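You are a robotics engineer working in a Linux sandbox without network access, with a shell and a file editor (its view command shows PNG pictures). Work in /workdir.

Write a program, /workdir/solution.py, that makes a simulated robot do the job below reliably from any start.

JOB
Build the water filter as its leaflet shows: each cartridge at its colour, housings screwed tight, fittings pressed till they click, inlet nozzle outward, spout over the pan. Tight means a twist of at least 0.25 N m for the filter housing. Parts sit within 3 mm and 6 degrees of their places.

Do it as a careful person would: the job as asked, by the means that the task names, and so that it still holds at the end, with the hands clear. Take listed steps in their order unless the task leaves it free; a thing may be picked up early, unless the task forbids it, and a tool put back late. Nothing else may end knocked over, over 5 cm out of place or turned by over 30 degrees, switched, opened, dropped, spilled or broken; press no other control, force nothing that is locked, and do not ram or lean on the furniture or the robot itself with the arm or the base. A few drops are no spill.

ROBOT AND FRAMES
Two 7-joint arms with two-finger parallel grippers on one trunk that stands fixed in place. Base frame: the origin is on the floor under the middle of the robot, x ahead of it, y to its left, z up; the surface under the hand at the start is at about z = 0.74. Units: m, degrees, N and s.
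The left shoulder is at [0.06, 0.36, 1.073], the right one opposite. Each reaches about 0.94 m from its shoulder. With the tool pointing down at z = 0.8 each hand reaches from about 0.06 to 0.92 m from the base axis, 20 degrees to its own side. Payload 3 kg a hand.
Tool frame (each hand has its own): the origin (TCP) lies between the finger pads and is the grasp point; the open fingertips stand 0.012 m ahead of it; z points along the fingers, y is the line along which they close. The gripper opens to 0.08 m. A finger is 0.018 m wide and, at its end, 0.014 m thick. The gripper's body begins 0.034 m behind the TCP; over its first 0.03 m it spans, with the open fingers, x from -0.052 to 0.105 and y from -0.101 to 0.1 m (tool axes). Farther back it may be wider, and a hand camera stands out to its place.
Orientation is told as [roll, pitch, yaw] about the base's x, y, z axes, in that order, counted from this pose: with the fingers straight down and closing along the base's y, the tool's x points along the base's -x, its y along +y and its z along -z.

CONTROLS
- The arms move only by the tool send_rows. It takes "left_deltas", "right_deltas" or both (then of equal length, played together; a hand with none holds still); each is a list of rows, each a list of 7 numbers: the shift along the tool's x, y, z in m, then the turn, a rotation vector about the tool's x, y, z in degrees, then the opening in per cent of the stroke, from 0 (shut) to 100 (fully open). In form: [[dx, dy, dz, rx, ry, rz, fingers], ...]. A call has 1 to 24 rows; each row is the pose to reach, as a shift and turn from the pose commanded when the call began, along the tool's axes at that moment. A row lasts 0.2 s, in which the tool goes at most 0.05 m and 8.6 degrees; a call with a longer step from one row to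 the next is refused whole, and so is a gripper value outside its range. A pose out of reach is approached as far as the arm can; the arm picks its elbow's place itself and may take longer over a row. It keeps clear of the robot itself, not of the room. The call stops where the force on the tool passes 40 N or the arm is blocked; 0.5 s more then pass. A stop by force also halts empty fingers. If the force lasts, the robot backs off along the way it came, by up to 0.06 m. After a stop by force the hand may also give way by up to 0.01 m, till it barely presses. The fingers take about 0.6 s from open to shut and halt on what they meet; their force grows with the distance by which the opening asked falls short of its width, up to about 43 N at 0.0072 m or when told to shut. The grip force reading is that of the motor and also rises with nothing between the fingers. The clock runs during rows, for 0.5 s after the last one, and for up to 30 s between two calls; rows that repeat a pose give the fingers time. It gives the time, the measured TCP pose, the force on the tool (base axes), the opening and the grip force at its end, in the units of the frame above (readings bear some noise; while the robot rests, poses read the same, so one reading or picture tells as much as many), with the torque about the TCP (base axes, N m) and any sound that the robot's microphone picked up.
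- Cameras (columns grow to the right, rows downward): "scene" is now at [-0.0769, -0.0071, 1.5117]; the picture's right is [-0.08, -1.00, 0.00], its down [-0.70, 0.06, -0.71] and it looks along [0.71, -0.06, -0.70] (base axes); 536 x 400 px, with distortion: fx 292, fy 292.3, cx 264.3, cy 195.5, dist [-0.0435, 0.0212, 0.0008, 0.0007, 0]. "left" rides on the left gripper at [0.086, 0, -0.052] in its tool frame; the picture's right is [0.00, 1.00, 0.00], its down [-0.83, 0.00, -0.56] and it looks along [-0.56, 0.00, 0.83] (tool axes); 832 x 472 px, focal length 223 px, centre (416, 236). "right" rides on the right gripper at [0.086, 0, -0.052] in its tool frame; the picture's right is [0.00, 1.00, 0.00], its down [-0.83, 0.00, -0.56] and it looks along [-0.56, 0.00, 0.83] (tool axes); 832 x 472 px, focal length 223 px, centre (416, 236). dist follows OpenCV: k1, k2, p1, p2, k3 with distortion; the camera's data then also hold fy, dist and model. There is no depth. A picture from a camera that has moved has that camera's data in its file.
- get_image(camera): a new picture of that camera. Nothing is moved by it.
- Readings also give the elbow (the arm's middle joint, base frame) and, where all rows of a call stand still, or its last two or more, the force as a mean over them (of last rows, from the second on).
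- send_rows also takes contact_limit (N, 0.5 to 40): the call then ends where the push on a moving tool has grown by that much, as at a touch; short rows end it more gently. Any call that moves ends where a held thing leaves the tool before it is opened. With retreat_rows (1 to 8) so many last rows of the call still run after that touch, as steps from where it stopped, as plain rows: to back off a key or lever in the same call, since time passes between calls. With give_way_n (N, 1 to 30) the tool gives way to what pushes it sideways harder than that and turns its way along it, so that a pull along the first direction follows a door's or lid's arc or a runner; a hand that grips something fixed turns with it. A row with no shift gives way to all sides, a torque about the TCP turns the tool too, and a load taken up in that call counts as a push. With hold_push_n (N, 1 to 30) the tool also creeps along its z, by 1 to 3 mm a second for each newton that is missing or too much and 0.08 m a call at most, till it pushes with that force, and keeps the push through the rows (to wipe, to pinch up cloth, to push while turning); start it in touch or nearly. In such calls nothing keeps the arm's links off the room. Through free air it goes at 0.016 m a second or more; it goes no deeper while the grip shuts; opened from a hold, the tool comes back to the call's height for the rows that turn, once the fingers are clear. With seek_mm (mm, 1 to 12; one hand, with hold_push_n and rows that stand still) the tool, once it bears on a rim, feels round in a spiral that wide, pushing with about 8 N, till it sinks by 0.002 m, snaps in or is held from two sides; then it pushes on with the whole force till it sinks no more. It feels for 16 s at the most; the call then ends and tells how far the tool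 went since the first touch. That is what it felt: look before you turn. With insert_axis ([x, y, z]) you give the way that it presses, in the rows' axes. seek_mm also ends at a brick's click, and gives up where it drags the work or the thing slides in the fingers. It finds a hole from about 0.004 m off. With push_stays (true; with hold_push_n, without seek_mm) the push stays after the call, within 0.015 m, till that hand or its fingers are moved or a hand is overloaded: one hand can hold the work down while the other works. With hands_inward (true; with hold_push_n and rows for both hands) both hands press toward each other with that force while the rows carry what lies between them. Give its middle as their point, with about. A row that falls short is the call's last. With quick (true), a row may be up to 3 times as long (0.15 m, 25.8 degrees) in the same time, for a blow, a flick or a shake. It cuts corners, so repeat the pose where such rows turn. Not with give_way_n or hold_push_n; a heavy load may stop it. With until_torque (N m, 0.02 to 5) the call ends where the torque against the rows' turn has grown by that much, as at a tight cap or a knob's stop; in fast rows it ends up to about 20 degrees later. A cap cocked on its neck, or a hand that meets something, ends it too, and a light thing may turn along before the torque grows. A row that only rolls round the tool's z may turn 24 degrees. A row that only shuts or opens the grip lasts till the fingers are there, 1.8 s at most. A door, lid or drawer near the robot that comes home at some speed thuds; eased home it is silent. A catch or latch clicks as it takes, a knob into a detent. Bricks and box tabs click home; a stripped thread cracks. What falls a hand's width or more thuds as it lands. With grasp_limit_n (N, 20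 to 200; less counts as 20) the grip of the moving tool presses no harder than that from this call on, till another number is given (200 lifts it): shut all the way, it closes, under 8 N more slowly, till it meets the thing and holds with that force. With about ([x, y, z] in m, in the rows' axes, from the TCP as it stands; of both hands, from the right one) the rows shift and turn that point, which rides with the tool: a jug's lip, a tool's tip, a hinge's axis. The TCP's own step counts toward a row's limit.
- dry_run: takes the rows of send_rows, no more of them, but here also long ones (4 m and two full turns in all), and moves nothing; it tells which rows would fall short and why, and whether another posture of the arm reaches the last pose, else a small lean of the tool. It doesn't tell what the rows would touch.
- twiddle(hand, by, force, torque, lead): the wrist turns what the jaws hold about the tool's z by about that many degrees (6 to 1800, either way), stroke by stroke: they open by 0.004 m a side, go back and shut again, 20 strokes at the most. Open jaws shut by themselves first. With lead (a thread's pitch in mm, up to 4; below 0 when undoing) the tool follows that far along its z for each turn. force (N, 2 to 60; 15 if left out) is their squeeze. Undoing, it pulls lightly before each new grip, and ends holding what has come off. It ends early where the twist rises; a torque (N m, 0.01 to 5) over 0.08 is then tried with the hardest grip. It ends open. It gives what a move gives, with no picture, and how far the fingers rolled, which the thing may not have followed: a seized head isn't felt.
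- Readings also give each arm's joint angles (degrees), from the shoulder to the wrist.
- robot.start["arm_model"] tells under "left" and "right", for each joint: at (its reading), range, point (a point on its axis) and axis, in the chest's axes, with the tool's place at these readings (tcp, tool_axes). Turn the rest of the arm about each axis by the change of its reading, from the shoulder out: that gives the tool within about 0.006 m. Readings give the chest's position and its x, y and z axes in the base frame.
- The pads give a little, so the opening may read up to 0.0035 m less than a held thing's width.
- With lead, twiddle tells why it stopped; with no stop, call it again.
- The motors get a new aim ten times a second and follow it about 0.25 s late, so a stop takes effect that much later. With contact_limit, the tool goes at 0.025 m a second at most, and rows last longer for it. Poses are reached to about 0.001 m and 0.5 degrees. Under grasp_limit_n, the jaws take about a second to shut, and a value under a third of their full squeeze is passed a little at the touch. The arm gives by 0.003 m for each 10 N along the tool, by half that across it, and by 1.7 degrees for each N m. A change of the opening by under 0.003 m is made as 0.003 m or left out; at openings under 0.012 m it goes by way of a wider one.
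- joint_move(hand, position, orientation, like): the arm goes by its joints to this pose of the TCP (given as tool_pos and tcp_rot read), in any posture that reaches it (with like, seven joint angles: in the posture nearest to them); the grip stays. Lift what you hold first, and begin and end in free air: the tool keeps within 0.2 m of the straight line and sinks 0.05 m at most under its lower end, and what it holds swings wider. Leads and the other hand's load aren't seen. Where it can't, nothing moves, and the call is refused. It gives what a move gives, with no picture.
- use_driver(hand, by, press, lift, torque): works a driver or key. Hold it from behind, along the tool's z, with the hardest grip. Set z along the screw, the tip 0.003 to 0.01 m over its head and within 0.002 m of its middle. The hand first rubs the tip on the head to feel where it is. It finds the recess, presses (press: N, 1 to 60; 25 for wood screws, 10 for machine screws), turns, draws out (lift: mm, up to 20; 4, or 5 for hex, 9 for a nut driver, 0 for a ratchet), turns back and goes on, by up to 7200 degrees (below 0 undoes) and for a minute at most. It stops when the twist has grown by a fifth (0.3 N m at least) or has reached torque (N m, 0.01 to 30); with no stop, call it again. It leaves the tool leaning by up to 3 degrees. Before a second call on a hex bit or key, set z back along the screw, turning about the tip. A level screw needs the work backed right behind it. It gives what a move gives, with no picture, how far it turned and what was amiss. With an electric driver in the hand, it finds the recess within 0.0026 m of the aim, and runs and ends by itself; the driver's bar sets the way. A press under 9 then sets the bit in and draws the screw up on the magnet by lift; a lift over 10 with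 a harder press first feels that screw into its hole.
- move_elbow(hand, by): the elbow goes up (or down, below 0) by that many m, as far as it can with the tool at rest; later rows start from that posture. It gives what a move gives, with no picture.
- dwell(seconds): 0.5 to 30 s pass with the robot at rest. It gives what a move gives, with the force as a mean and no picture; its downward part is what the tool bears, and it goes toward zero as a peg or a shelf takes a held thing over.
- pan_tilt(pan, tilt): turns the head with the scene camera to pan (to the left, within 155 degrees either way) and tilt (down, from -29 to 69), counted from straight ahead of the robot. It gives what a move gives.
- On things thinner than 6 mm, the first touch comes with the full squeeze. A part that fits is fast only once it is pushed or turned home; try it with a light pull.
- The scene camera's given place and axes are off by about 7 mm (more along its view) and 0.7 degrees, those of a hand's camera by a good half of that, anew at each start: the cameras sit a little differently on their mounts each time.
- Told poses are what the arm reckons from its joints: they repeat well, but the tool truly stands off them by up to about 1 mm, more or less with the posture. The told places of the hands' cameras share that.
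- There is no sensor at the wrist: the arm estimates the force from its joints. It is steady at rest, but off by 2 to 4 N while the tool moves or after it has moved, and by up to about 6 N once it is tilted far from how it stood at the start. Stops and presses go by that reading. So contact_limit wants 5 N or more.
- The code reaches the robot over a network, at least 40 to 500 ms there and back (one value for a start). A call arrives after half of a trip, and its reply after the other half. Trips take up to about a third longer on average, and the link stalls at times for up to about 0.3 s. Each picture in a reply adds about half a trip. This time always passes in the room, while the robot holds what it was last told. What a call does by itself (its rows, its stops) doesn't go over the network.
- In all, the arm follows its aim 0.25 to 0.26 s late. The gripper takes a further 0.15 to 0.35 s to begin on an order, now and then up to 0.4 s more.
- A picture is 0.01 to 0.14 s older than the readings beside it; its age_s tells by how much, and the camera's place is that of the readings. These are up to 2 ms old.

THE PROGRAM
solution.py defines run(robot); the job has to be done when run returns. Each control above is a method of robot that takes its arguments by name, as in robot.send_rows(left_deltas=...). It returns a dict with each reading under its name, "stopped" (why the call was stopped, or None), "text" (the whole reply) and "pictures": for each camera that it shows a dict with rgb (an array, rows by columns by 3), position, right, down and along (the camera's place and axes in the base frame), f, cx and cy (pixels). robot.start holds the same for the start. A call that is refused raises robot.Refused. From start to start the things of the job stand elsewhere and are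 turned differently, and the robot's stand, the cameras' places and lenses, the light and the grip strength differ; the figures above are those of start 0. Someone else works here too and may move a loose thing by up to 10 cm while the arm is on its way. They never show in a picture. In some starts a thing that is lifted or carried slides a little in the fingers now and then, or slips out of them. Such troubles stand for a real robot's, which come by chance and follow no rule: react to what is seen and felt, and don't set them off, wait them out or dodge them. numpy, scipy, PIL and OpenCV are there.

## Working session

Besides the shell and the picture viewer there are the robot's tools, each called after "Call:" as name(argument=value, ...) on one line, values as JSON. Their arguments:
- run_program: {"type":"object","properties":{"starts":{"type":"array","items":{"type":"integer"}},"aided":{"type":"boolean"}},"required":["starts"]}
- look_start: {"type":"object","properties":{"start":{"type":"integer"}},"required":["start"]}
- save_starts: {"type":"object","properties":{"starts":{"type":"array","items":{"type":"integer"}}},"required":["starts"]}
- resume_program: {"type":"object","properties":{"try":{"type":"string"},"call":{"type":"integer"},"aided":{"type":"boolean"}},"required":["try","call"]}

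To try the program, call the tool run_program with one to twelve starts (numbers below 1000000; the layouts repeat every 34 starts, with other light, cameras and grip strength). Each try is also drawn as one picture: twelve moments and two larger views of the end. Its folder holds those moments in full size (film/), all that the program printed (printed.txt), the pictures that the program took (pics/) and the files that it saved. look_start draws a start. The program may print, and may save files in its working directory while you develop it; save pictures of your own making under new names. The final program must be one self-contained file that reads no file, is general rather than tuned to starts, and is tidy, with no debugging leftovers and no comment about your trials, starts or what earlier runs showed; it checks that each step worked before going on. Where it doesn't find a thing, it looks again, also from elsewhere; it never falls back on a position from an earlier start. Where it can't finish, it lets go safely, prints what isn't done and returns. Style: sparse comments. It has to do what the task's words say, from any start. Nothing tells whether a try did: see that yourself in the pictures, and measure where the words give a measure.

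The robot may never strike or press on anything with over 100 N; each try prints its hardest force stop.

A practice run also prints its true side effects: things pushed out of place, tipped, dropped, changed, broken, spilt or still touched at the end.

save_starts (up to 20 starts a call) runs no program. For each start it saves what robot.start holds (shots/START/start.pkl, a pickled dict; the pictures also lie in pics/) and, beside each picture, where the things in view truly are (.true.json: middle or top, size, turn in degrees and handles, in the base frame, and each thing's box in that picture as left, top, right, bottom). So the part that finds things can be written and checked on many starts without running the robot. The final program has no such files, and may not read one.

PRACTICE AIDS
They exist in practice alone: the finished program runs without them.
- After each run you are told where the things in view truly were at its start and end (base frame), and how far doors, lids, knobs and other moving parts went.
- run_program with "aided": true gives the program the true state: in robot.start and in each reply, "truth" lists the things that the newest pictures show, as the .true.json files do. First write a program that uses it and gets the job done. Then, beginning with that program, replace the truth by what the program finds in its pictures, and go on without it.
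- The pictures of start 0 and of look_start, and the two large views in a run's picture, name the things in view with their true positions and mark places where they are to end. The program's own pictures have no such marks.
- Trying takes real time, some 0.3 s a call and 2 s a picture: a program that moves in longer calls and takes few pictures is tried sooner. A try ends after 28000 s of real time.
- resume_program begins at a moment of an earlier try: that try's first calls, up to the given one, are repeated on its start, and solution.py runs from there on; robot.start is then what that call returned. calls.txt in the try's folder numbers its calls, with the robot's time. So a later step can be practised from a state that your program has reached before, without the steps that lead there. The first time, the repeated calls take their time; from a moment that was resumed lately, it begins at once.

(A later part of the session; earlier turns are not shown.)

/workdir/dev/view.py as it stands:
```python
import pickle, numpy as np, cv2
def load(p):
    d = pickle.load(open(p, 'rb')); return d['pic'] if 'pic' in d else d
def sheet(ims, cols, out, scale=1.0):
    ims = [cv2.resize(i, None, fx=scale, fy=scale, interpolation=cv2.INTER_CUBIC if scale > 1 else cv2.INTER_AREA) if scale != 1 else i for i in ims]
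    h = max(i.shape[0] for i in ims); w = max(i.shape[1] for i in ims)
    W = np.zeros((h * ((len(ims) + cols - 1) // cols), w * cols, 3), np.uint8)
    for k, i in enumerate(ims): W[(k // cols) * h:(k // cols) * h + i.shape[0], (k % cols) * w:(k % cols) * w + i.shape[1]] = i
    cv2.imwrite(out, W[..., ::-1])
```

View /tmp/a.png

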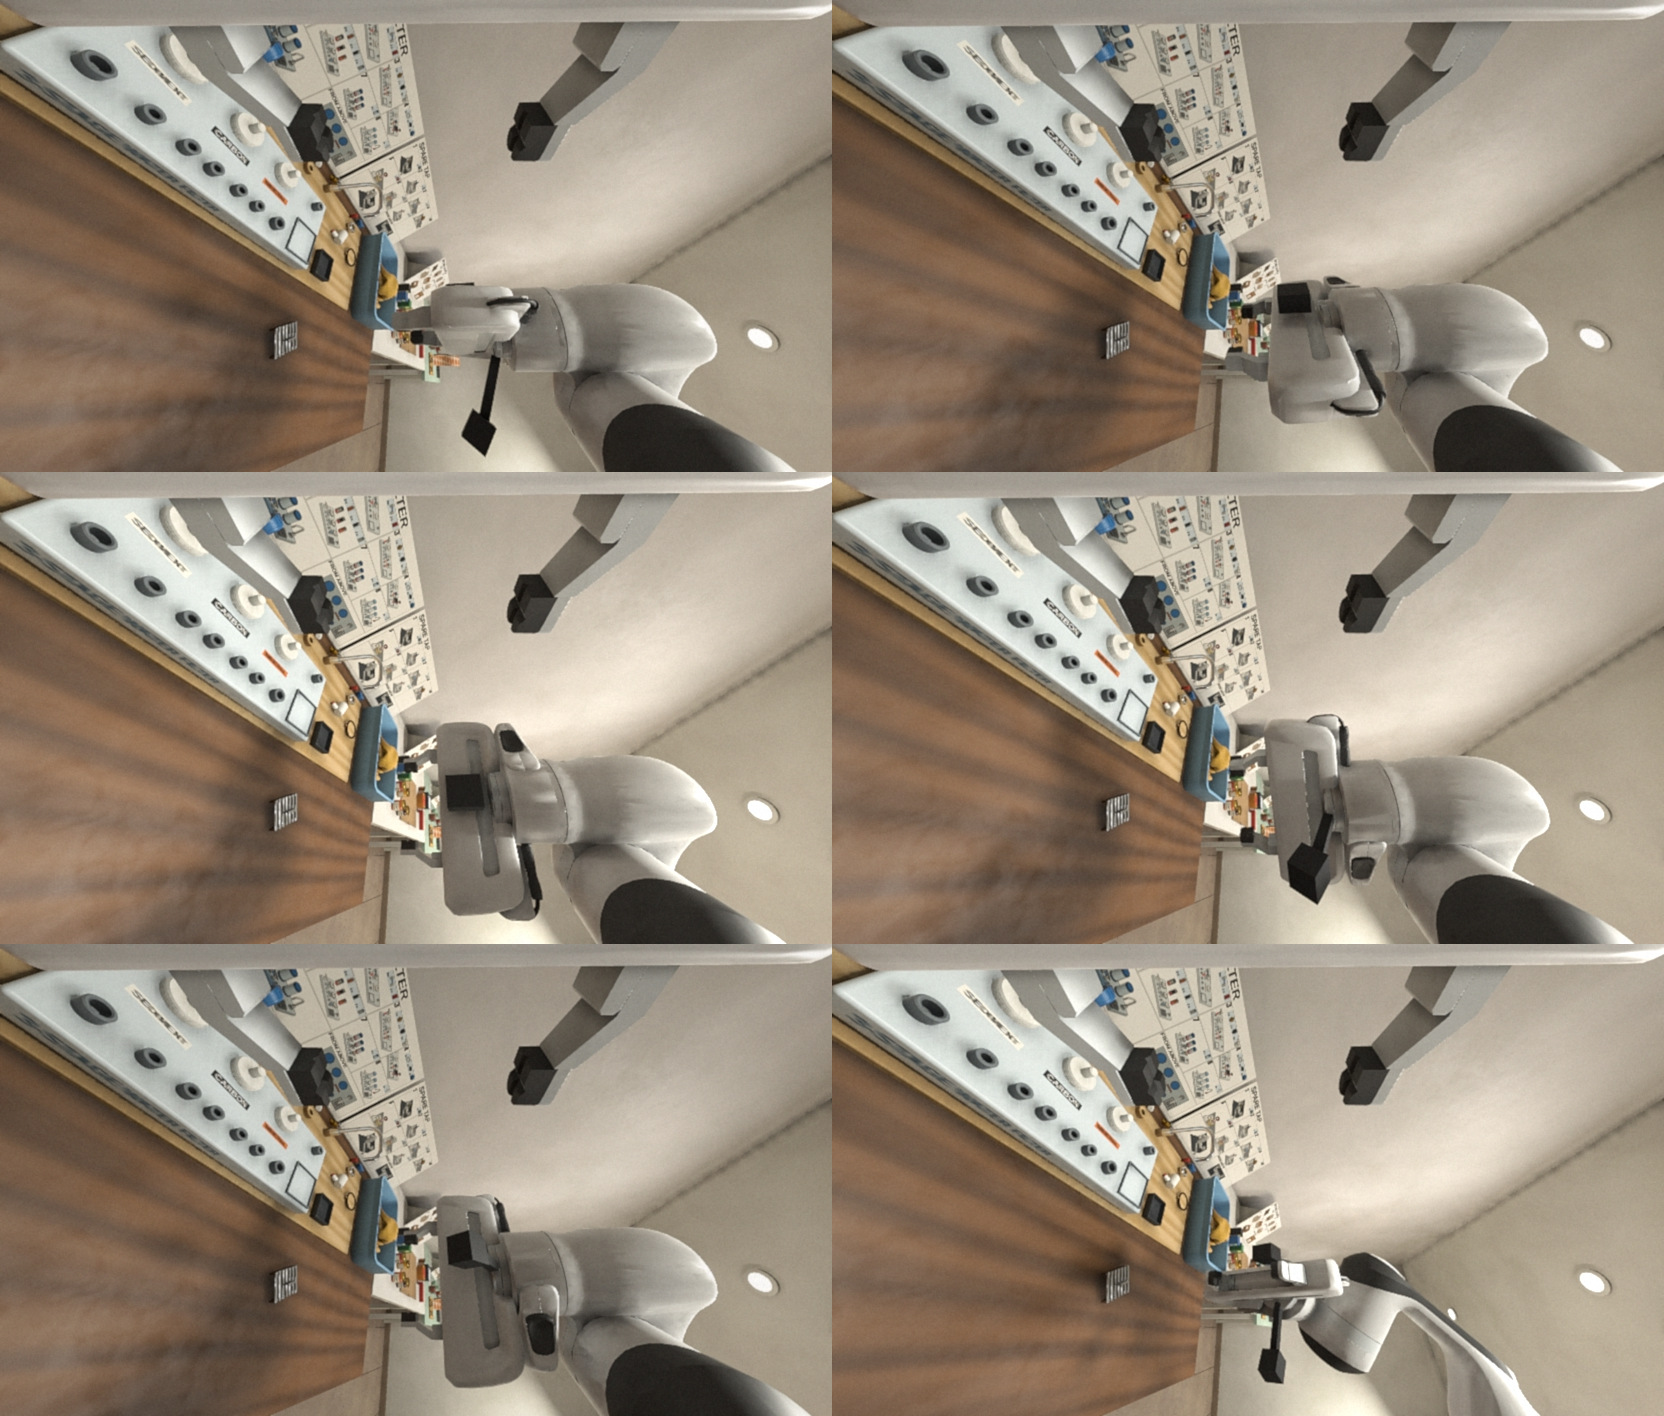

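View /tmp/b.png

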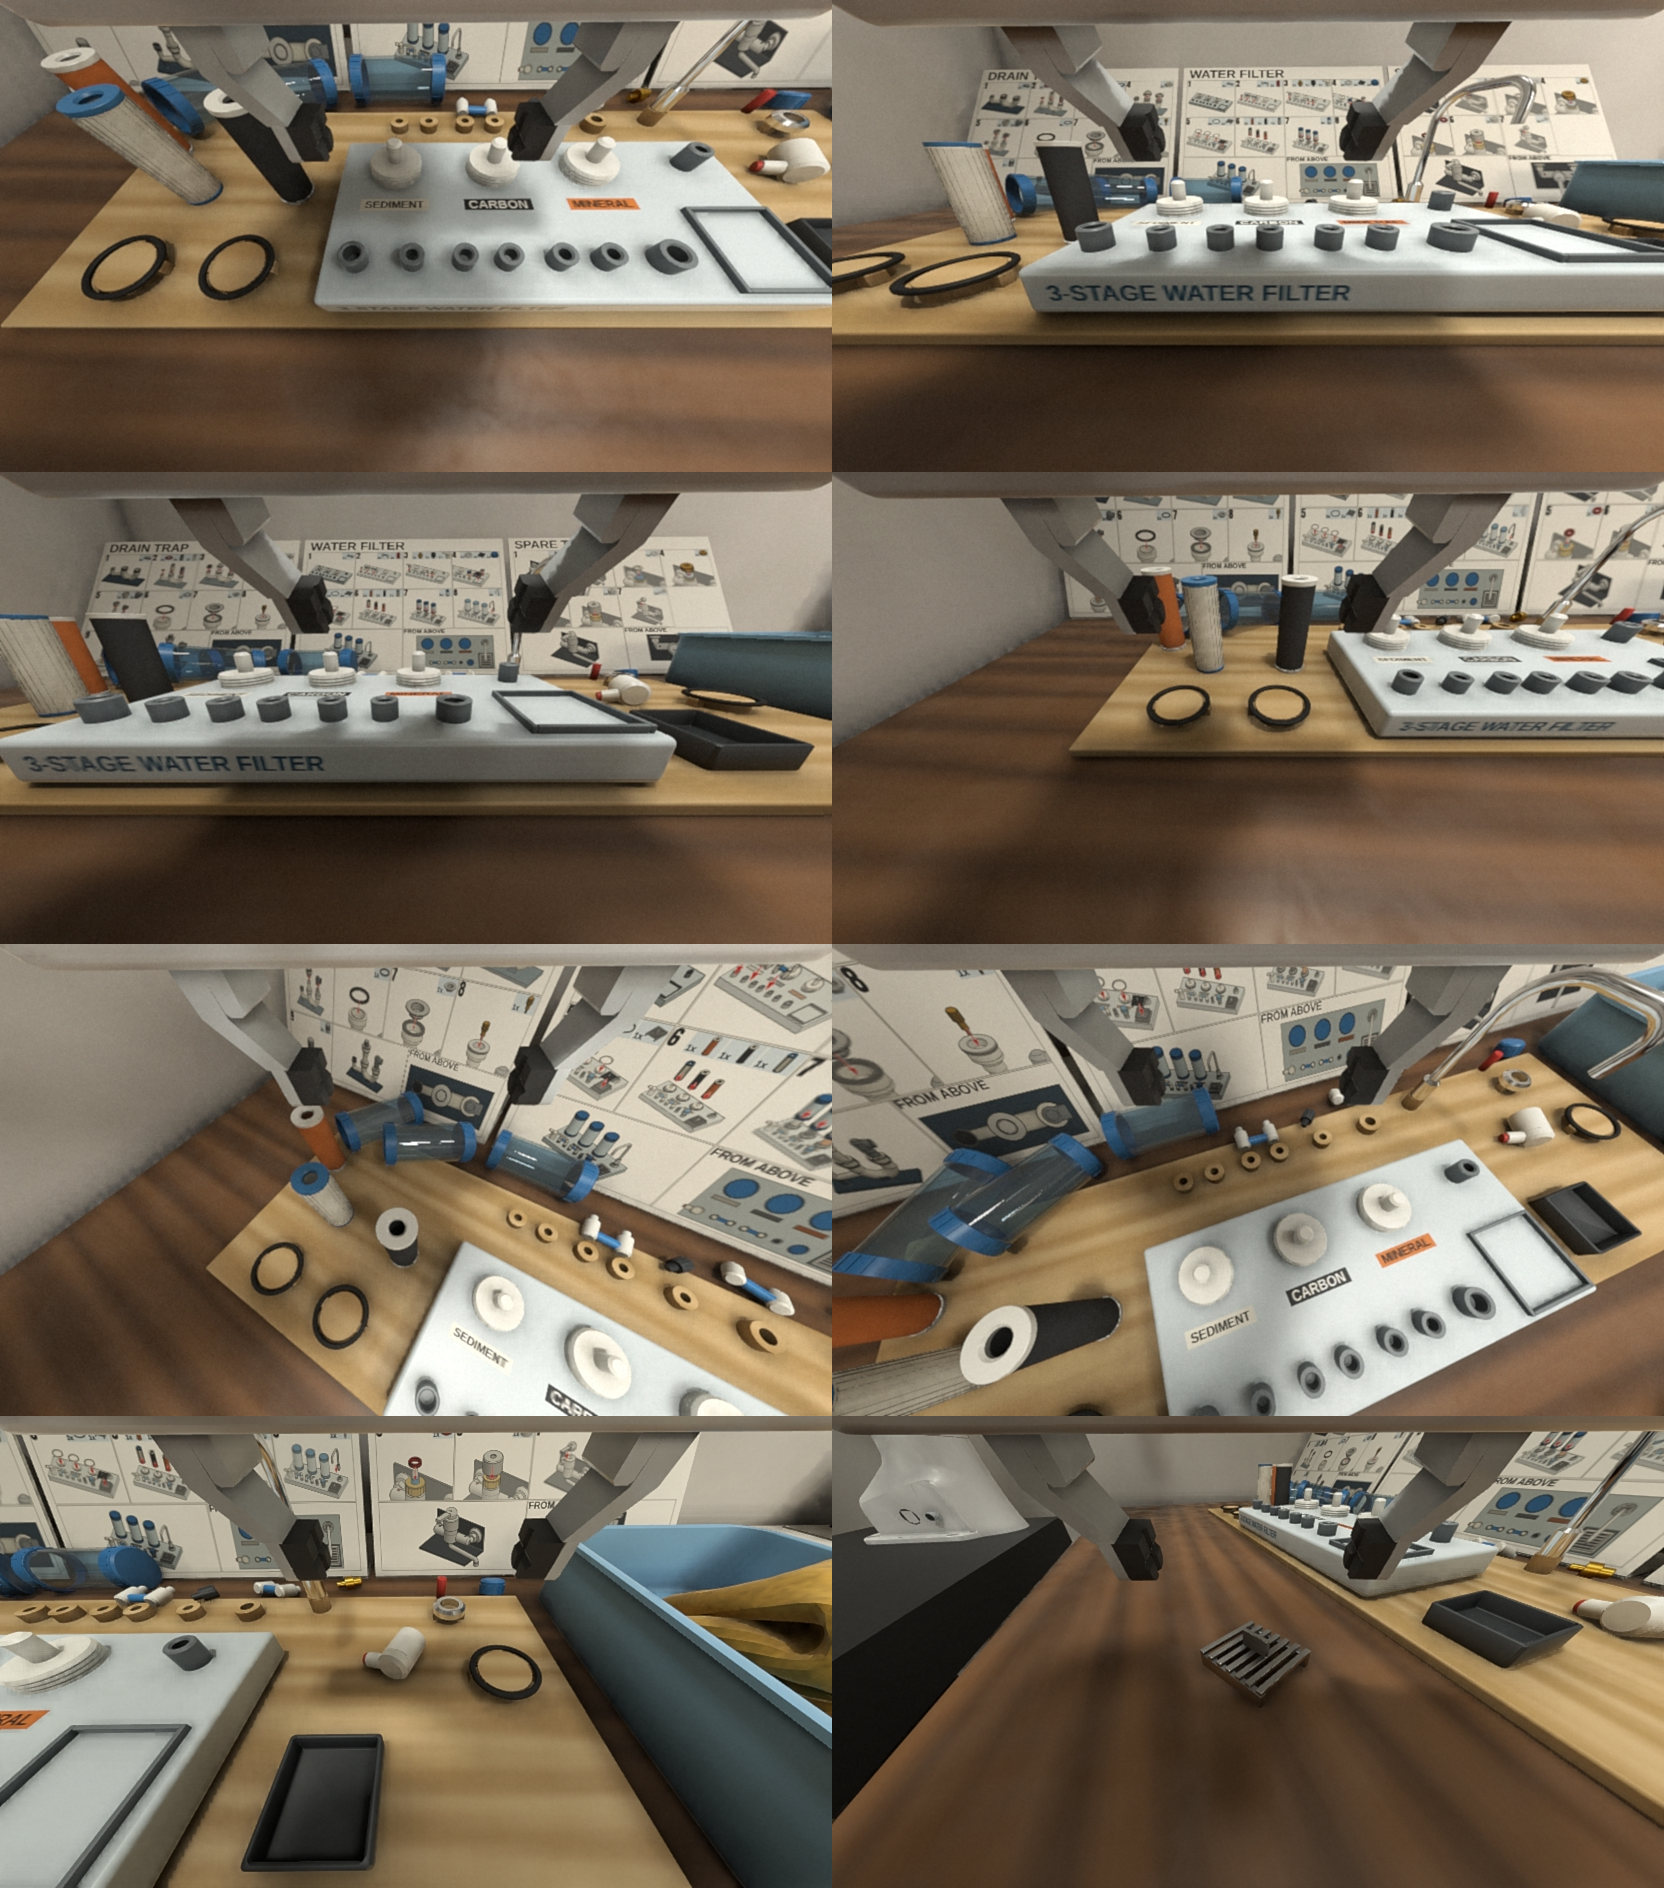

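```bash
cd /workdir/dev; cat > ba.py <<'EOF'
import numpy as np, cv2, pickle, glob, sys
from scipy.spatial.transform import Rotation as Rot
from scipy.optimize import least_squares
from view import load
def camRT(P, d=np.zeros(6)):
    R = np.stack([P['right'], P['down'], P['along']], 1); u, _, vt = np.linalg.svd(R); R = u @ vt
    return R @ Rot.from_rotvec(d[3:6]).as_matrix(), P['position'] + R @ d[:3]
def mask():
    m = np.full((472, 832), 255, np.uint8); m[425:] = 0
    cv2.fillPoly(m, [np.array([[275, 292], [345, 292], [345, 370], [290, 440], [165, 440], [190, 385]])], 0)
    cv2.fillPoly(m, [np.array([[575, 292], [505, 292], [505, 370], [570, 440], [715, 440], [680, 380]])], 0)
    return m
def ba(pics, intr=False, verbose=True):
    sift = cv2.SIFT_create(3000, contrastThreshold=0.02)
    F = [sift.detectAndCompute(cv2.cvtColor(P['rgb'], cv2.COLOR_RGB2GRAY), mask()) for P in pics]
    M = []
    bf = cv2.BFMatcher()
    for i in range(len(pics)):
        for j in range(i + 1, len(pics)):
            for a, b in bf.knnMatch(F[i][1], F[j][1], k=2):
                if a.distance < 0.7 * b.distance: M.append((i, j, *F[i][0][a.queryIdx].pt, *F[j][0][a.trainIdx].pt))
    M = np.array(M); I, J = M[:, 0].astype(int), M[:, 1].astype(int)
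    def res(x, sel=slice(None)):
        RT = [camRT(P, x) for P in pics]; R = np.array([r for r, _ in RT]); T = np.array([t for _, t in RT])
        f, cx, cy, k1 = 223.4 + x[6], 415.5 + x[7], 235.5 + x[8], x[9]
        def ray(uv, K):
            n = (uv - [cx, cy]) / f; n = n * (1 + k1 * (n ** 2).sum(1))[:, None]
            return np.einsum('nij,nj->ni', R[K], np.c_[n, np.ones(len(n))])
        a, b = ray(M[sel, 2:4], I[sel]), ray(M[sel, 4:6], J[sel]); t = T[J[sel]] - T[I[sel]]
        e = np.einsum('ni,ni->n', np.cross(a, b), t)
        la = np.einsum('nij,ni->nj', R[I[sel]], np.cross(b, t))[:, :2]; lb = np.einsum('nij,ni->nj', R[J[sel]], np.cross(t, a))[:, :2]
        return f * e / np.sqrt((la ** 2).sum(1) + (lb ** 2).sum(1))
    x = np.zeros(10); n = 10 if intr else 6
    for th in (12, 3, 1.5, 1.0):
        sel = np.abs(res(x)) < th
        s = least_squares(lambda y: res(np.r_[y, x[n:]], sel), x[:n], loss='soft_l1', f_scale=th / 4, x_scale=[1e-3] * 6 + [1, 1, 1, 1e-3][:n - 6])
        x[:n] = s.x
    C = np.linalg.inv(s.jac.T @ s.jac) * np.mean(s.fun ** 2)
    if verbose: print(sel.sum(), len(M), 'rms', np.sqrt(np.mean(s.fun ** 2)).round(3), 't mm', (x[:3] * 1e3).round(2), 'r deg', np.degrees(x[3:6]).round(3), x[6:].round(4), 'sd', (np.sqrt(np.diag(C))[:3] * 1e3).round(2), np.sqrt(np.diag(C))[6:].round(4))
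    return x
if __name__ == '__main__':
    for c in 'LR':
        pics = [load(f) for f in sorted(glob.glob(f'../runs/003_start1/{c}[01]*.pkl'))]
        ba(pics); ba(pics, True)
EOF
python3 ba.py; python3 -c "
import pickle,glob
seen=set()
for f in glob.glob('../runs/003_start1/*.pkl'):
    for t in pickle.load(open(f,'rb'))['truth']:
        if t['name'] in('tap valve','flush stopper') and t['name'] not in seen: seen.add(t['name']); print(t)
"
```

```text
2450 4580 rms 0.325 t mm [ 0.74 -1.27  0.67] r deg [0.097 0.512 0.135] [0. 0. 0. 0.] sd [0.08 0.13 0.16] []
2453 4580 rms 0.319 t mm [ 1.37 -1.19  0.85] r deg [0.058 0.557 0.119] [-4.690e-02  7.103e-01  2.843e-01  3.000e-04] sd [0.11 0.12 0.2 ] [0.1416 0.0945 0.1175 0.0002]
499 1455 rms 0.334 t mm [2.3  0.4  3.82] r deg [0.033 0.054 0.198] [0. 0. 0. 0.] sd [0.2  0.25 0.24] []
498 1455 rms 0.358 t mm [ 2.36 -1.07  0.12] r deg [0.002 0.119 0.207] [ 2.1164e+00  5.0690e-01 -8.6800e-01 -1.9000e-03] sd [0.32 0.42 0.21] [0.2952 0.2685 0.4185 0.0006]
{'name': 'tap valve', 'centre': [0.843, -0.209, 0.749], 'size': [0.018, 0.018, 0.032], 'yaw': -72.0, 'tilt': 90, 'foot_top_z': [0.74, 0.758]}
{'name': 'flush stopper', 'centre': [0.804, -0.045, 0.757], 'size': [0.016, 0.016, 0.025], 'yaw': -129.0, 'tilt': 91, 'foot_top_z': [0.747, 0.767]}
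```

```bash
cd /workdir/dev; cat > geom.py <<'EOF'
import itertools

import cv2
import numpy as np
from scipy.spatial.transform import Rotation

X, Y, Z = np.eye(3)


def unit(v):
    return v / (np.linalg.norm(v, axis=-1, keepdims=True) + 1e-12)


def frame(R=None, p=(0, 0, 0)):
    T = np.eye(4)
    if R is not None:
        T[:3, :3] = R
    T[:3, 3] = p
    return T


def shift(x, y=None, z=None):
    return frame(p=x if y is None else (x, y, z))


def turn(axis, degrees):
    return frame(cv2.Rodrigues(unit(np.asarray(axis, float)) * np.radians(degrees))[0])


def inverse(T):
    return frame(T[:3, :3].T, -T[:3, :3].T @ T[:3, 3])


def apply(T, points):
    return np.asarray(points) @ T[:3, :3].T + T[:3, 3]


def rotvec(R):
    return Rotation.from_matrix(R[:3, :3]).as_rotvec()


def angle(a, b):
    return np.degrees(np.arccos(np.clip(unit(a) @ unit(b), -1, 1)))


def swing(a, b):
    """The smallest turn that takes direction a to direction b."""
    axis = np.cross(a, b)
    if np.linalg.norm(axis) < 1e-9:
        axis = np.cross(a, X if abs(a[0]) < 0.9 else Y)
    return turn(axis, angle(a, b))


def about(point, T):
    return shift(point) @ T @ shift(-np.asarray(point))


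def rod(a, b, diameter, colour='', bore=0.0):
    """A cylinder between two points, all in mm."""
    a, b = np.array(a) / 1e3, np.array(b) / 1e3
    half = (diameter / 2e3, diameter / 2e3, np.linalg.norm(b - a) / 2)
    return shift((a + b) / 2) @ swing(Z, unit(b - a)), half, True, bore / 2e3, colour


def post(z0, z1, diameter, colour='', bore=0.0, at=(0, 0)):
    return rod((*at, z0), (*at, z1), diameter, colour, bore)


def block(xs, ys, zs, colour='', pose=np.eye(4)):
    """A box between bounds in mm."""
    bounds = np.array([xs, ys, zs]) / 1e3
    return pose @ shift(bounds.mean(1)), tuple(abs(bounds[:, 1] - bounds[:, 0]) / 2), False, 0.0, colour


class Shape:
    """A union of boxes and (hollow) cylinders."""

    def __init__(self, *solids):
        self.solids = solids
        T, half, is_round, bore, colour = zip(*solids)
        self.R, self.p = np.array(T)[:, :3, :3], np.array(T)[:, :3, 3]
        self.half, self.round, self.bore = np.array(half), np.array(is_round), np.array(bore)
        self.colour = np.array(colour)
        self.cache = {}

    def placed(self, T):
        return [(T @ solid[0], *solid[1:]) for solid in self.solids]

    def local(self, points, pick=slice(None)):
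        return (points[None] - self.p[pick, None]) @ self.R[pick]

    def distances(self, points, pick=slice(None)):
        """Signed distance of each point (columns) to each solid (rows)."""
        q = self.local(points, pick)
        d = np.abs(q) - self.half[pick, None]
        is_round, bore = self.round[pick], self.bore[pick]
        radius = np.hypot(q[is_round, :, 0], q[is_round, :, 1])
        inner = np.where(bore[is_round] > 0, bore[is_round], -1)[:, None]
        d[is_round, :, 0] = np.maximum(radius - self.half[pick][is_round, :1], inner - radius)
        d[is_round, :, 1] = -1
        return np.sqrt((np.maximum(d, 0) ** 2).sum(2)) + np.minimum(d.max(2), 0)

    def gap(self, points, cap=0.03):
        """Least distance of the points to the shape, capped."""
        lo, hi = points.min(0), points.max(0)
        near = self.distances(((lo + hi) / 2)[None])[:, 0] < np.linalg.norm(hi - lo) / 2 + cap
        return min(cap, self.distances(points, near).min()) if near.any() else cap

    def cast(self, eye, rays, shrink=0.0):
        """Where rays from the eye first meet the shape: (multiple of the ray, solid)."""
        o, d = self.local(eye[None]), rays[None] @ self.R + 1e-12
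        half = self.half[:, None] - shrink
        a, b = (-half - o) / d, (half - o) / d
        enter, leave = np.minimum(a, b).max(2), np.maximum(a, b).min(2)
        dd = (d[..., :2] ** 2).sum(2)
        mid = -(o[..., :2] * d[..., :2]).sum(2) / dd
        off = (o[..., :2] ** 2).sum(2) - mid ** 2 * dd
        outer = np.sqrt(np.maximum(half[..., 0] ** 2 - off, 0) / dd)
        inner = np.sqrt(np.maximum(np.where(self.bore > 0, self.bore + shrink, 0)[:, None] ** 2 - off, 0) / dd)
        is_round = self.round[:, None]
        enter = np.where(is_round, np.maximum(enter, mid - outer), enter)
        leave = np.where(is_round, np.minimum(leave, mid + outer), leave)
        enter = np.where(is_round & (np.abs(enter - mid) < inner), mid + inner, enter)
        enter = np.where((enter < leave) & (enter > 0), enter, np.inf)
        first = enter.min(0)
        return first, np.where(np.isfinite(first), enter.argmin(0), -1)

    def creases(self, step):
        """Points along the sharp edges, with their directions."""
        if ('creases', step) not in self.cache:
            points, along = [], []
            for T, half, is_round, bore, _ in self.solids:
                if is_round:
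                    for radius, side in itertools.product([half[0]] + [bore] * (bore > 0), (-1, 1)):
                        a = np.linspace(0, 2 * np.pi, max(12, int(2 * np.pi * radius / step)), endpoint=False)
                        points.append(apply(T, np.c_[radius * np.cos(a), radius * np.sin(a), a * 0 + side * half[2]]))
                        along.append(np.c_[-np.sin(a), np.cos(a), a * 0] @ T[:3, :3].T)
                    continue
                for k, u, v in itertools.product(range(3), (-1, 1), (-1, 1)):
                    t = spread(half[k], step)
                    points.append(apply(T, np.roll(np.c_[t, t * 0 + u, t * 0 + v], k, 1) * half))
                    along.append(np.tile(T[:3, k], (len(t), 1)))
            self.cache['creases', step] = np.vstack(points), np.vstack(along)
        return self.cache['creases', step]

    def outline(self, eye, step):
        """Creases and cylinder silhouettes as seen from the eye, hidden ones too."""
        points, along = ([x] for x in self.creases(step))
        for (T, half, is_round, _, _), o in zip(self.solids, self.local(eye[None])[:, 0]):
            if is_round and np.hypot(o[0], o[1]) > half[0]:
                t = spread(half[2], step)
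                for side in (-1, 1):
                    a = np.arctan2(o[1], o[0]) + side * np.arccos(half[0] / np.hypot(o[0], o[1]))
                    points.append(apply(T, np.c_[t * 0 + np.cos(a), t * 0 + np.sin(a), t] * half))
                    along.append(np.tile(T[:3, 2], (len(t), 1)))
        return np.vstack(points), np.vstack(along)

    def skin(self, step):
        """Points on the outer surface, with the solid that each belongs to."""
        if ('skin', step) not in self.cache:
            points, owner = [], []
            for i, (T, half, is_round, bore, _) in enumerate(self.solids):
                x, y, z = (np.linspace(-1, 1, int(np.ceil(2 * h / step)) + 1) for h in half)
                if is_round:
                    rings = [(1, t) for t in z] + [(r, t) for t in (-1, 1) for r in x if bore / half[0] <= r < 1]
                    q = np.array([(r * np.cos(a), r * np.sin(a), t) for r, t in rings for a in
                                  np.linspace(0, 2 * np.pi, int(2 * np.pi * r * half[0] / step) + 2, endpoint=False)])
                else:
                    q = np.stack(np.meshgrid(x, y, z), -1).reshape(-1, 3)
                    q = q[np.abs(q).max(1) == 1]
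                points.append(apply(T, q * half))
                owner.append(np.full(len(q), i))
            points, owner = np.vstack(points), np.concatenate(owner)
            outside = self.distances(points).min(0) > -1e-4
            self.cache['skin', step] = points[outside], owner[outside]
        return self.cache['skin', step]


def spread(half, step):
    n = max(1, int(2 * half / step))
    return (np.arange(n) + 0.5) / n * 2 - 1
EOF
cat > meas.py <<'EOF'
from geom import *
from view import *
import ba, glob
class V:
    def __init__(s, P, d=np.zeros(6)):
        s.rgb = P['rgb']; R, t = ba.camRT(P, d); s.T = frame(R, t); s.eye = t; s.f = 223.4; s.c = np.array([415.75, 235.75])
        g = np.log(cv2.GaussianBlur(s.rgb.astype(np.float32), (0, 0), 0.6) + 25); s.g = g
    def proj(s, X):
        q = apply(inverse(s.T), X); return q[..., :2] / q[..., 2:] * s.f + s.c
    def ray(s, uv):
        uv = np.atleast_2d(uv); return np.c_[(uv - s.c) / s.f, np.ones(len(uv))] @ s.T[:3, :3].T
    def plane(s, uv, z):
        r = s.ray(uv); return s.eye + r * ((z - s.eye[2]) / r[:, 2:])
def samp(img, uv):
    sh = uv.shape[:-1]; m = uv.reshape(-1, 1, 2).astype(np.float32); out = []
    for k in range(0, len(m), 30000): out.append(cv2.remap(img, m[k:k + 30000], None, cv2.INTER_LINEAR, borderMode=cv2.BORDER_REPLICATE))
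    return np.concatenate(out).reshape(*sh, -1)
def ortho(v, z, x0, x1, y0, y1, res=0.0005):
    xs = np.arange(x1, x0, -res); ys = np.arange(y1, y0, -res)
    P = np.stack([*np.meshgrid(xs, ys, indexing='ij'), np.full((len(xs), len(ys)), z)], -1)
    return cv2.remap(v.rgb, v.proj(P).astype(np.float32), None, cv2.INTER_CUBIC)
def visible(sh, v, step, T=np.eye(4)):
    eye = apply(inverse(T), v.eye); P, D = sh.outline(eye, step)
    t, _ = sh.cast(eye, P - eye, 1e-4); ok = (t > 1 - 1e-3) & (sh.distances(P).min(0) > -1e-4)
    return apply(T, P[ok]), D[ok] @ T[:3, :3].T, ok
def draw(v, sh, T=np.eye(4), sc=3, size=None, step=0.001, centre=None, flip=True):
    P, D, _ = visible(sh, v, step, T); uv = v.proj(P)
    c = (uv.min(0) + uv.max(0)) / 2 if centre is None else v.proj(np.array(centre))
    size = size or (int(np.ptp(uv[:, 0]) * sc + 40), int(np.ptp(uv[:, 1]) * sc + 40))
    s = -sc if flip else sc
    M = np.array([[s, 0, size[0] / 2 - s * c[0]], [0, s, size[1] / 2 - s * c[1]]])
    im = cv2.warpAffine(v.rgb, M, size, flags=cv2.INTER_CUBIC)
    for u in np.round(uv @ M[:, :2].T + M[:, 2]).astype(int):
        if 0 <= u[0] < size[0] and 0 <= u[1] < size[1]: im[u[1], u[0]] = (0, 255, 0)
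    return im
MASK = ba.mask()
def fitdims(make, x0, views, free, step=0.002, ranges=(4, 3, 2, 1.5, 1.5, 1.5), mask=MASK, th=0.06):
    """make(dict)->(Shape,T); numeric jacobian of the nearest outline point"""
    x = dict(x0)
    for rg in ranges:
        sh, T = make(x); Js, rs, ws = [], [], []
        pert = [make({**x, k: x[k] + 1e-3}) for k in free]
        for v in views:
            eye = apply(inverse(T), v.eye); P, D, ok = visible(sh, v, step, T)
            if not len(P): continue
            uv = v.proj(P); tg = unit(v.proj(P + D * 1e-4) - uv); n = np.c_[-tg[:, 1], tg[:, 0]]
            ins = (uv[:, 0] > 6) & (uv[:, 0] < 825) & (uv[:, 1] > 6) & (uv[:, 1] < 465) & (apply(inverse(v.T), P)[:, 2] > 0.02)
            if mask is not None: ins[ins] = mask[uv[ins, 1].astype(int), uv[ins, 0].astype(int)] > 0
            s = np.arange(-rg - 0.5, rg + 0.51, 0.25); L = uv[:, None] + n[:, None] * s[None, :, None]
            g = np.linalg.norm(samp(v.g, L + n[:, None] * 0.5) - samp(v.g, L - n[:, None] * 0.5), axis=-1)
            pk = (g[:, 1:-1] >= g[:, 2:]) & (g[:, 1:-1] >= g[:, :-2]); sc = g[:, 1:-1] * pk * np.exp(-s[1:-1] ** 2 / (2 * rg ** 2))
            k = sc.argmax(1) + 1; i = np.arange(len(k)); gm = sc.max(1)
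            off = s[k] + 0.25 * (g[i, k - 1] - g[i, k + 1]) / (2 * (g[i, k - 1] - 2 * g[i, k] + g[i, k + 1]) - 1e-9)
            J = []
            for sh2, T2 in pert:
                P2 = sh2.outline(apply(inverse(T2), v.eye), step)[0]
                J.append(((v.proj(apply(T2, P2[ok])) - uv) * n).sum(1) / 1e-3 if len(P2) == len(ok) else 0 * off)
            good = ins & (gm > th); Js.append(np.array(J).T[good]); rs.append(off[good]); ws.append(np.minimum(gm[good], 0.3))
        J, r, w0 = np.vstack(Js), np.concatenate(rs), np.concatenate(ws); d = np.zeros(len(free))
        for _ in range(8):
            w = w0 / (1 + ((r - J @ d) / (rg / 4)) ** 2); H = J.T @ (J * w[:, None]) + np.eye(len(free)) * 0.02; d = np.linalg.solve(H, J.T @ (w * r))
        for k, dd in zip(free, d): x[k] += dd
    print('n', len(r), 'med', np.median(np.abs(r)).round(2), {k: round(float(x[k]), 2) for k in free})
    return x
EOF
python3 -c "
from meas import *
D='../runs/003_start1/'
pics=[load(f) for f in sorted(glob.glob(D+'L[01]*.pkl'))]; d=ba.ba(pics); pickle.dump(d,open('/tmp/dL.pkl','wb'))
vs=[V(P,d) for P in pics]
best=[]
for z in np.arange(0.77,0.79,0.0005):
    a=[ortho(vs[k],z,0.61,0.65,-0.02,0.14).astype(float).mean(2) for k in (0,1,3,5,6)]
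    a=[cv2.GaussianBlur(x,(0,0),1)-cv2.GaussianBlur(x,(0,0),5) for x in a]
    best.append((np.mean([np.corrcoef(x.ravel(),a[0].ravel())[0,1] for x in a[1:]]),z))
print(max(best))
z=max(best)[1]
im=ortho(vs[0],z,0.53,0.73,-0.22,0.22,0.00033).copy()
for y in np.arange(-0.2,0.21,0.02): u=int((0.22-y)/0.00033); cv2.line(im,(u,0),(u,8),(0,255,0)); cv2.putText(im,'%d'%round(y*1000),(u-10,22),0,0.4,(0,255,0))
for x in np.arange(0.54,0.73,0.02): u=int((0.73-x)/0.00033); cv2.line(im,(0,u),(8,u),(0,255,0)); cv2.putText(im,'%d'%round(x*1000),(10,u+4),0,0.4,(0,255,0))
sheet([im],1,'/tmp/a.png')
"
```

```text
2450 4580 rms 0.325 t mm [ 0.74 -1.27  0.67] r deg [0.097 0.512 0.135] [0. 0. 0. 0.] sd [0.08 0.13 0.16] []
(np.float64(0.8543983177529554), np.float64(0.7804999999999989))
```

View /tmp/a.png

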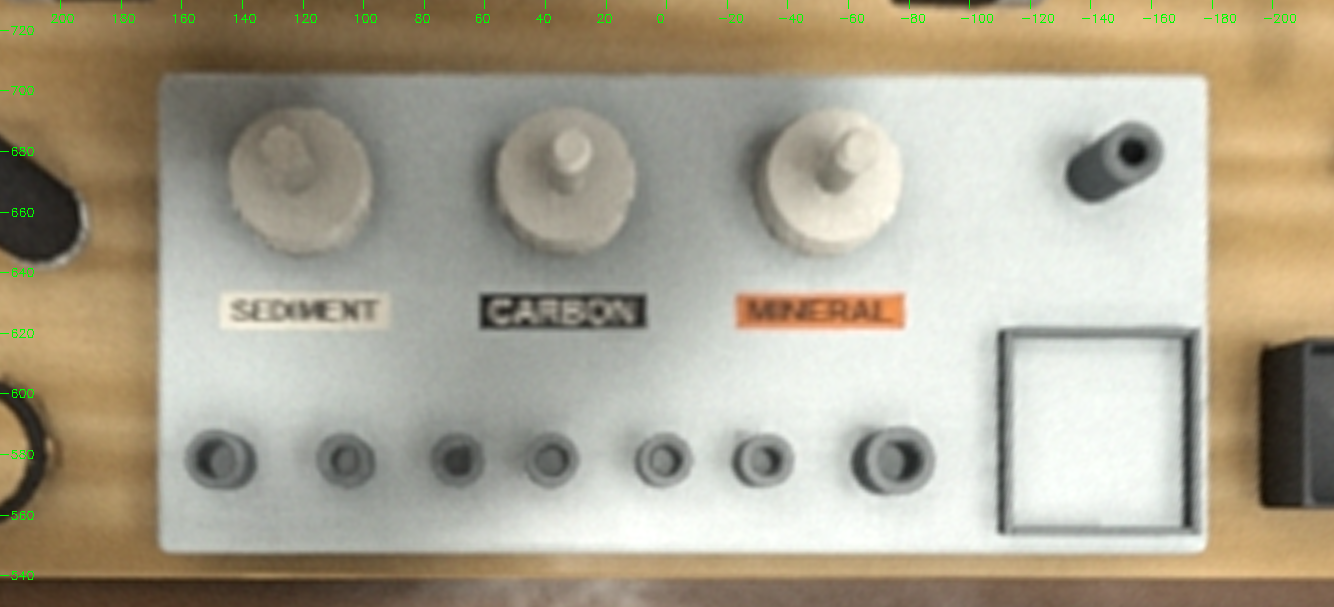

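```bash
cd /workdir/dev; cat > m1.py <<'EOF'
from meas import *
D='../runs/003_start1/'
pics=[load(f) for f in sorted(glob.glob(D+'L[01]*.pkl'))]; d=pickle.load(open('/tmp/dL.pkl','rb'))
vs=[V(P,d) for P in pics]
x=dict(x0=547,x1=706,y0=-179,y1=167,zt=780,zb=750,xs=578,xb=668,yb0=118,yb1=33,yb2=-52,db=45,hb=794,dsp=12,hsp=816,
  ysp=-142,xsp=670,dso=17,dsi=9,hso=804,fx0=554,fx1=621,fy0=-175,fy1=-110,ft=3,fh=785,xl=627,ll=27.5,lw=5.5,zl=780.3,
  bx0=538,bx1=818,by0=-420,by1=420,bz=749)
for i,(y,o,b,h) in enumerate([(143,19,12,798),(102,16,8.5,794),(66,16,8.5,794),(37,16,8.5,794),(1,16,8.5,794),(-28,16,8.5,794),(-69,21,12,796)]):
    x.update({f'y{i}s':y,f'o{i}':o,f'b{i}':b,f'h{i}':h})
def make(x):
    S=[block((x['x0'],x['x1']),(x['y0'],x['y1']),(x['zb'],x['zt']))]
    for i in range(7): S.append(post(x['zt']-1,x[f'h{i}'],x[f'o{i}'],'',x[f'b{i}'],(x['xs'],x[f'y{i}s'])))
    for i in range(3):
        S+= [post(x['zt']-1,x['hb'],x['db'],'',0,(x['xb'],x[f'yb{i}'])),post(x['hb']-1,x['hsp'],x['dsp'],'',0,(x['xb'],x[f'yb{i}']))]
        S.append(block((x['xl']-x['lw'],x['xl']+x['lw']),(x[f'yb{i}']-x['ll'],x[f'yb{i}']+x['ll']),(x['zt']-1,x['zl'])))
    S.append(post(x['zt']-1,x['hso'],x['dso'],'',x['dsi'],(x['xsp'],x['ysp'])))
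    z=(x['zt']-1,x['fh'])
    S+=[block((x['fx0'],x['fx0']+x['ft']),(x['fy0'],x['fy1']),z),block((x['fx1']-x['ft'],x['fx1']),(x['fy0'],x['fy1']),z),block((x['fx0'],x['fx1']),(x['fy0'],x['fy0']+x['ft']),z),block((x['fx0'],x['fx1']),(x['fy1']-x['ft'],x['fy1']),z)]
    S.append(block((x['bx0'],x['bx1']),(x['by0'],x['by1']),(740,x['bz'])))
    return Shape(*S),np.eye(4)
x=fitdims(make,x,vs,list(x),ranges=(4,3,2,1.5,1.2))
pickle.dump(x,open('/tmp/x1.pkl','wb'))
sh,_=make(x)
sheet([draw(vs[6],sh,sc=3,size=(1600,520),centre=(0.62,0,0.785)),draw(vs[9],sh,sc=2.6,size=(1600,400),centre=(0.6,0,0.785))],1,'/tmp/a.png')
EOF
time python3 m1.py
```

```text
Traceback (most recent call last):
  File "/workdir/dev/m1.py", line 21, in <module>
    x=fitdims(make,x,vs,list(x),ranges=(4,3,2,1.5,1.2))
  File "/workdir/dev/meas.py", line 44, in fitdims
    eye = apply(inverse(T), v.eye); P, D, ok = visible(sh, v, step, T)
                                               ~~~~~~~^^^^^^^^^^^^^^^^
  File "/workdir/dev/meas.py", line 23, in visible
    eye = apply(inverse(T), v.eye); P, D = sh.outline(eye, step)
                                           ~~~~~~~~~~^^^^^^^^^^^
  File "/workdir/dev/geom.py", line 148, in outline
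    points, along = ([x] for x in self.creases(step))
                                  ~~~~~~~~~~~~^^^^^^
  File "/workdir/dev/geom.py", line 134, in creases
    for radius, side in itertools.product([half[0]] + [bore] * (bore > 0), (-1, 1)):
                                                      ~~~~~~~^~~~~~~~~~~~
TypeError: can't multiply sequence by non-int of type 'numpy.bool'

real	0m1.917s
user	0m2.059s
sys	0m0.212s
```

View /tmp/a.png

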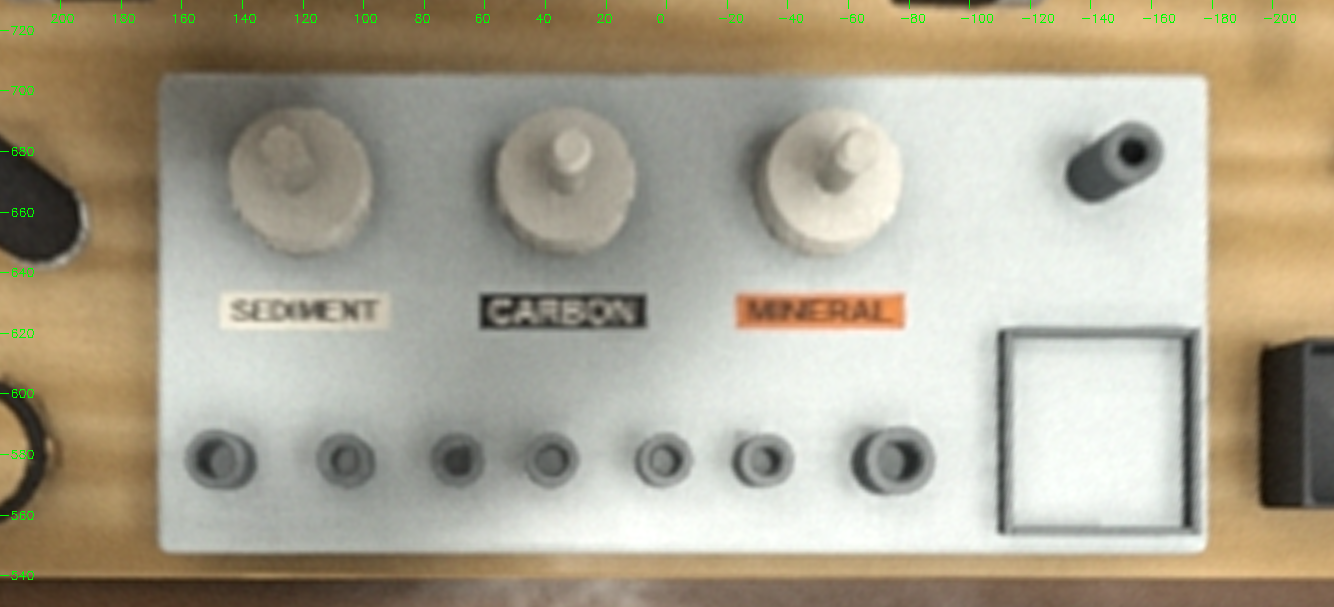

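```bash
cd /workdir/dev; sed -i 's/itertools.product(\[half\[0\]\] + \[bore\] \* (bore > 0), (-1, 1))/itertools.product((half[0], bore) if bore else half[:1], (-1, 1))/' geom.py; time python3 m1.py
```

```text
n 26565 med 0.44 {'x0': 547.79, 'x1': 706.69, 'y0': -179.9, 'y1': 169.17, 'zt': 778.5, 'zb': 751.25, 'xs': 577.56, 'xb': 667.57, 'yb0': 119.49, 'yb1': 34.57, 'yb2': -50.46, 'db': 42.61, 'hb': 791.79, 'dsp': 12.54, 'hsp': 815.29, 'ysp': -140.26, 'xsp': 672.26, 'dso': 17.8, 'dsi': 9.75, 'hso': 803.28, 'fx0': 553.37, 'fx1': 621.23, 'fy0': -172.7, 'fy1': -108.62, 'ft': 2.96, 'fh': 784.14, 'xl': 626.59, 'll': 27.38, 'lw': 4.62, 'zl': 780.22, 'bx0': 537.6, 'bx1': 815.61, 'by0': -427.97, 'by1': 415.33, 'bz': 748.5, 'y0s': 144.64, 'o0': 18.21, 'b0': 12.38, 'h0': 795.57, 'y1s': 104.62, 'o1': 16.43, 'b1': 8.46, 'h1': 791.65, 'y2s': 66.89, 'o2': 13.39, 'b2': 7.11, 'h2': 792.44, 'y3s': 38.79, 'o3': 16.7, 'b3': 7.62, 'h3': 791.25, 'y4s': 2.73, 'o4': 16.47, 'b4': 9.27, 'h4': 792.12, 'y5s': -29.21, 'o5': 16.39, 'b5': 7.52, 'h5': 791.1, 'y6s': -71.19, 'o6': 21.48, 'b6': 11.75, 'h6': 791.65}
real	0m7.126s
user	0m7.856s
sys	0m0.196s
```

```bash
cd /workdir/dev; cat > m1.py <<'EOF'
from meas import *
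D='../runs/003_start1/'
pics=[load(f) for f in sorted(glob.glob(D+'L[01]*.pkl'))]; d=pickle.load(open('/tmp/dL.pkl','rb'))
vs=[V(P,d) for P in pics]
x=dict(cx=627.5,cy=-5.4,zt=779.3,zb=750,xs=-50,xb=40,db=43,hb=792,dsp=12.5,hsp=815.3,
  ysp=-135,xsp=45,dso=17.5,dsi=9.5,hso=803.3,fh=784.2,xl=-1,ll=27.5,lw=5.5,
  bx0=538,bx1=815.6,by0=-425,by1=415,bz=748.5,o=16.4,b=8.5,h=791.5,o0=18.5,b0=12.4,h0=795.5,o6=21,b6=12,h6=791.5,hx=80,hy=175)
def make(x):
    S=[block((-x['hx'],x['hx']),(-x['hy'],x['hy']),(x['zb'],x['zt']))]
    for i,y in enumerate([150,110,74,44,8,-24,-66]):
        k='0' if i==0 else '6' if i==6 else ''
        S.append(post(x['zt']-1,x['h'+k],x['o'+k],'',x['b'+k],(x['xs'],y)))
    for y in (125,40,-45):
        S+= [post(x['zt']-1,x['hb'],x['db'],'',0,(x['xb'],y)),post(x['hb']-1,x['hsp'],x['dsp'],'',0,(x['xb'],y))]
        S.append(block((x['xl']-x['lw'],x['xl']+x['lw']),(y-x['ll'],y+x['ll']),(x['zt']-1,x['zt']+0.2)))
    S.append(post(x['zt']-1,x['hso'],x['dso'],'',x['dsi'],(x['xsp'],x['ysp'])))
    z=(x['zt']-1,x['fh'])
    S+=[block((-74,-71),(-167,-103),z),block((-9,-6),(-167,-103),z),block((-74,-6),(-167,-164),z),block((-74,-6),(-106,-103),z)]
    S.append(block((x['bx0']-627.5,x['bx1']-627.5),(x['by0'],x['by1']),(740,x['bz'])))
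    return Shape(*S),shift(x['cx']/1e3,x['cy']/1e3,0)
x=fitdims(make,x,vs,list(x),ranges=(2,1.5,1.2,1,1))
sh,T=make(x)
sheet([draw(vs[6],sh,T,sc=3,size=(1600,520),centre=(0.62,0,0.785)),draw(vs[9],sh,T,sc=2.6,size=(1600,400),centre=(0.6,0,0.785))],1,'/tmp/a.png')
EOF
time python3 m1.py
```

```text
n 25145 med 0.41 {'cx': 627.25, 'cy': -5.41, 'zt': 778.32, 'zb': 751.27, 'xs': -49.67, 'xb': 40.32, 'db': 42.45, 'hb': 791.77, 'dsp': 12.58, 'hsp': 815.54, 'ysp': -134.82, 'xsp': 45.03, 'dso': 17.77, 'dsi': 9.27, 'hso': 803.24, 'fh': 784.31, 'xl': 1.01, 'll': 27.65, 'lw': 4.82, 'bx0': 537.86, 'bx1': 812.87, 'by0': -422.91, 'by1': 415.82, 'bz': 748.38, 'o': 16.6, 'b': 7.73, 'h': 791.2, 'o0': 18.26, 'b0': 11.47, 'h0': 793.64, 'o6': 21.61, 'b6': 11.88, 'h6': 791.29, 'hx': 79.53, 'hy': 175.0}
real	0m5.056s
user	0m5.495s
sys	0m0.348s
```

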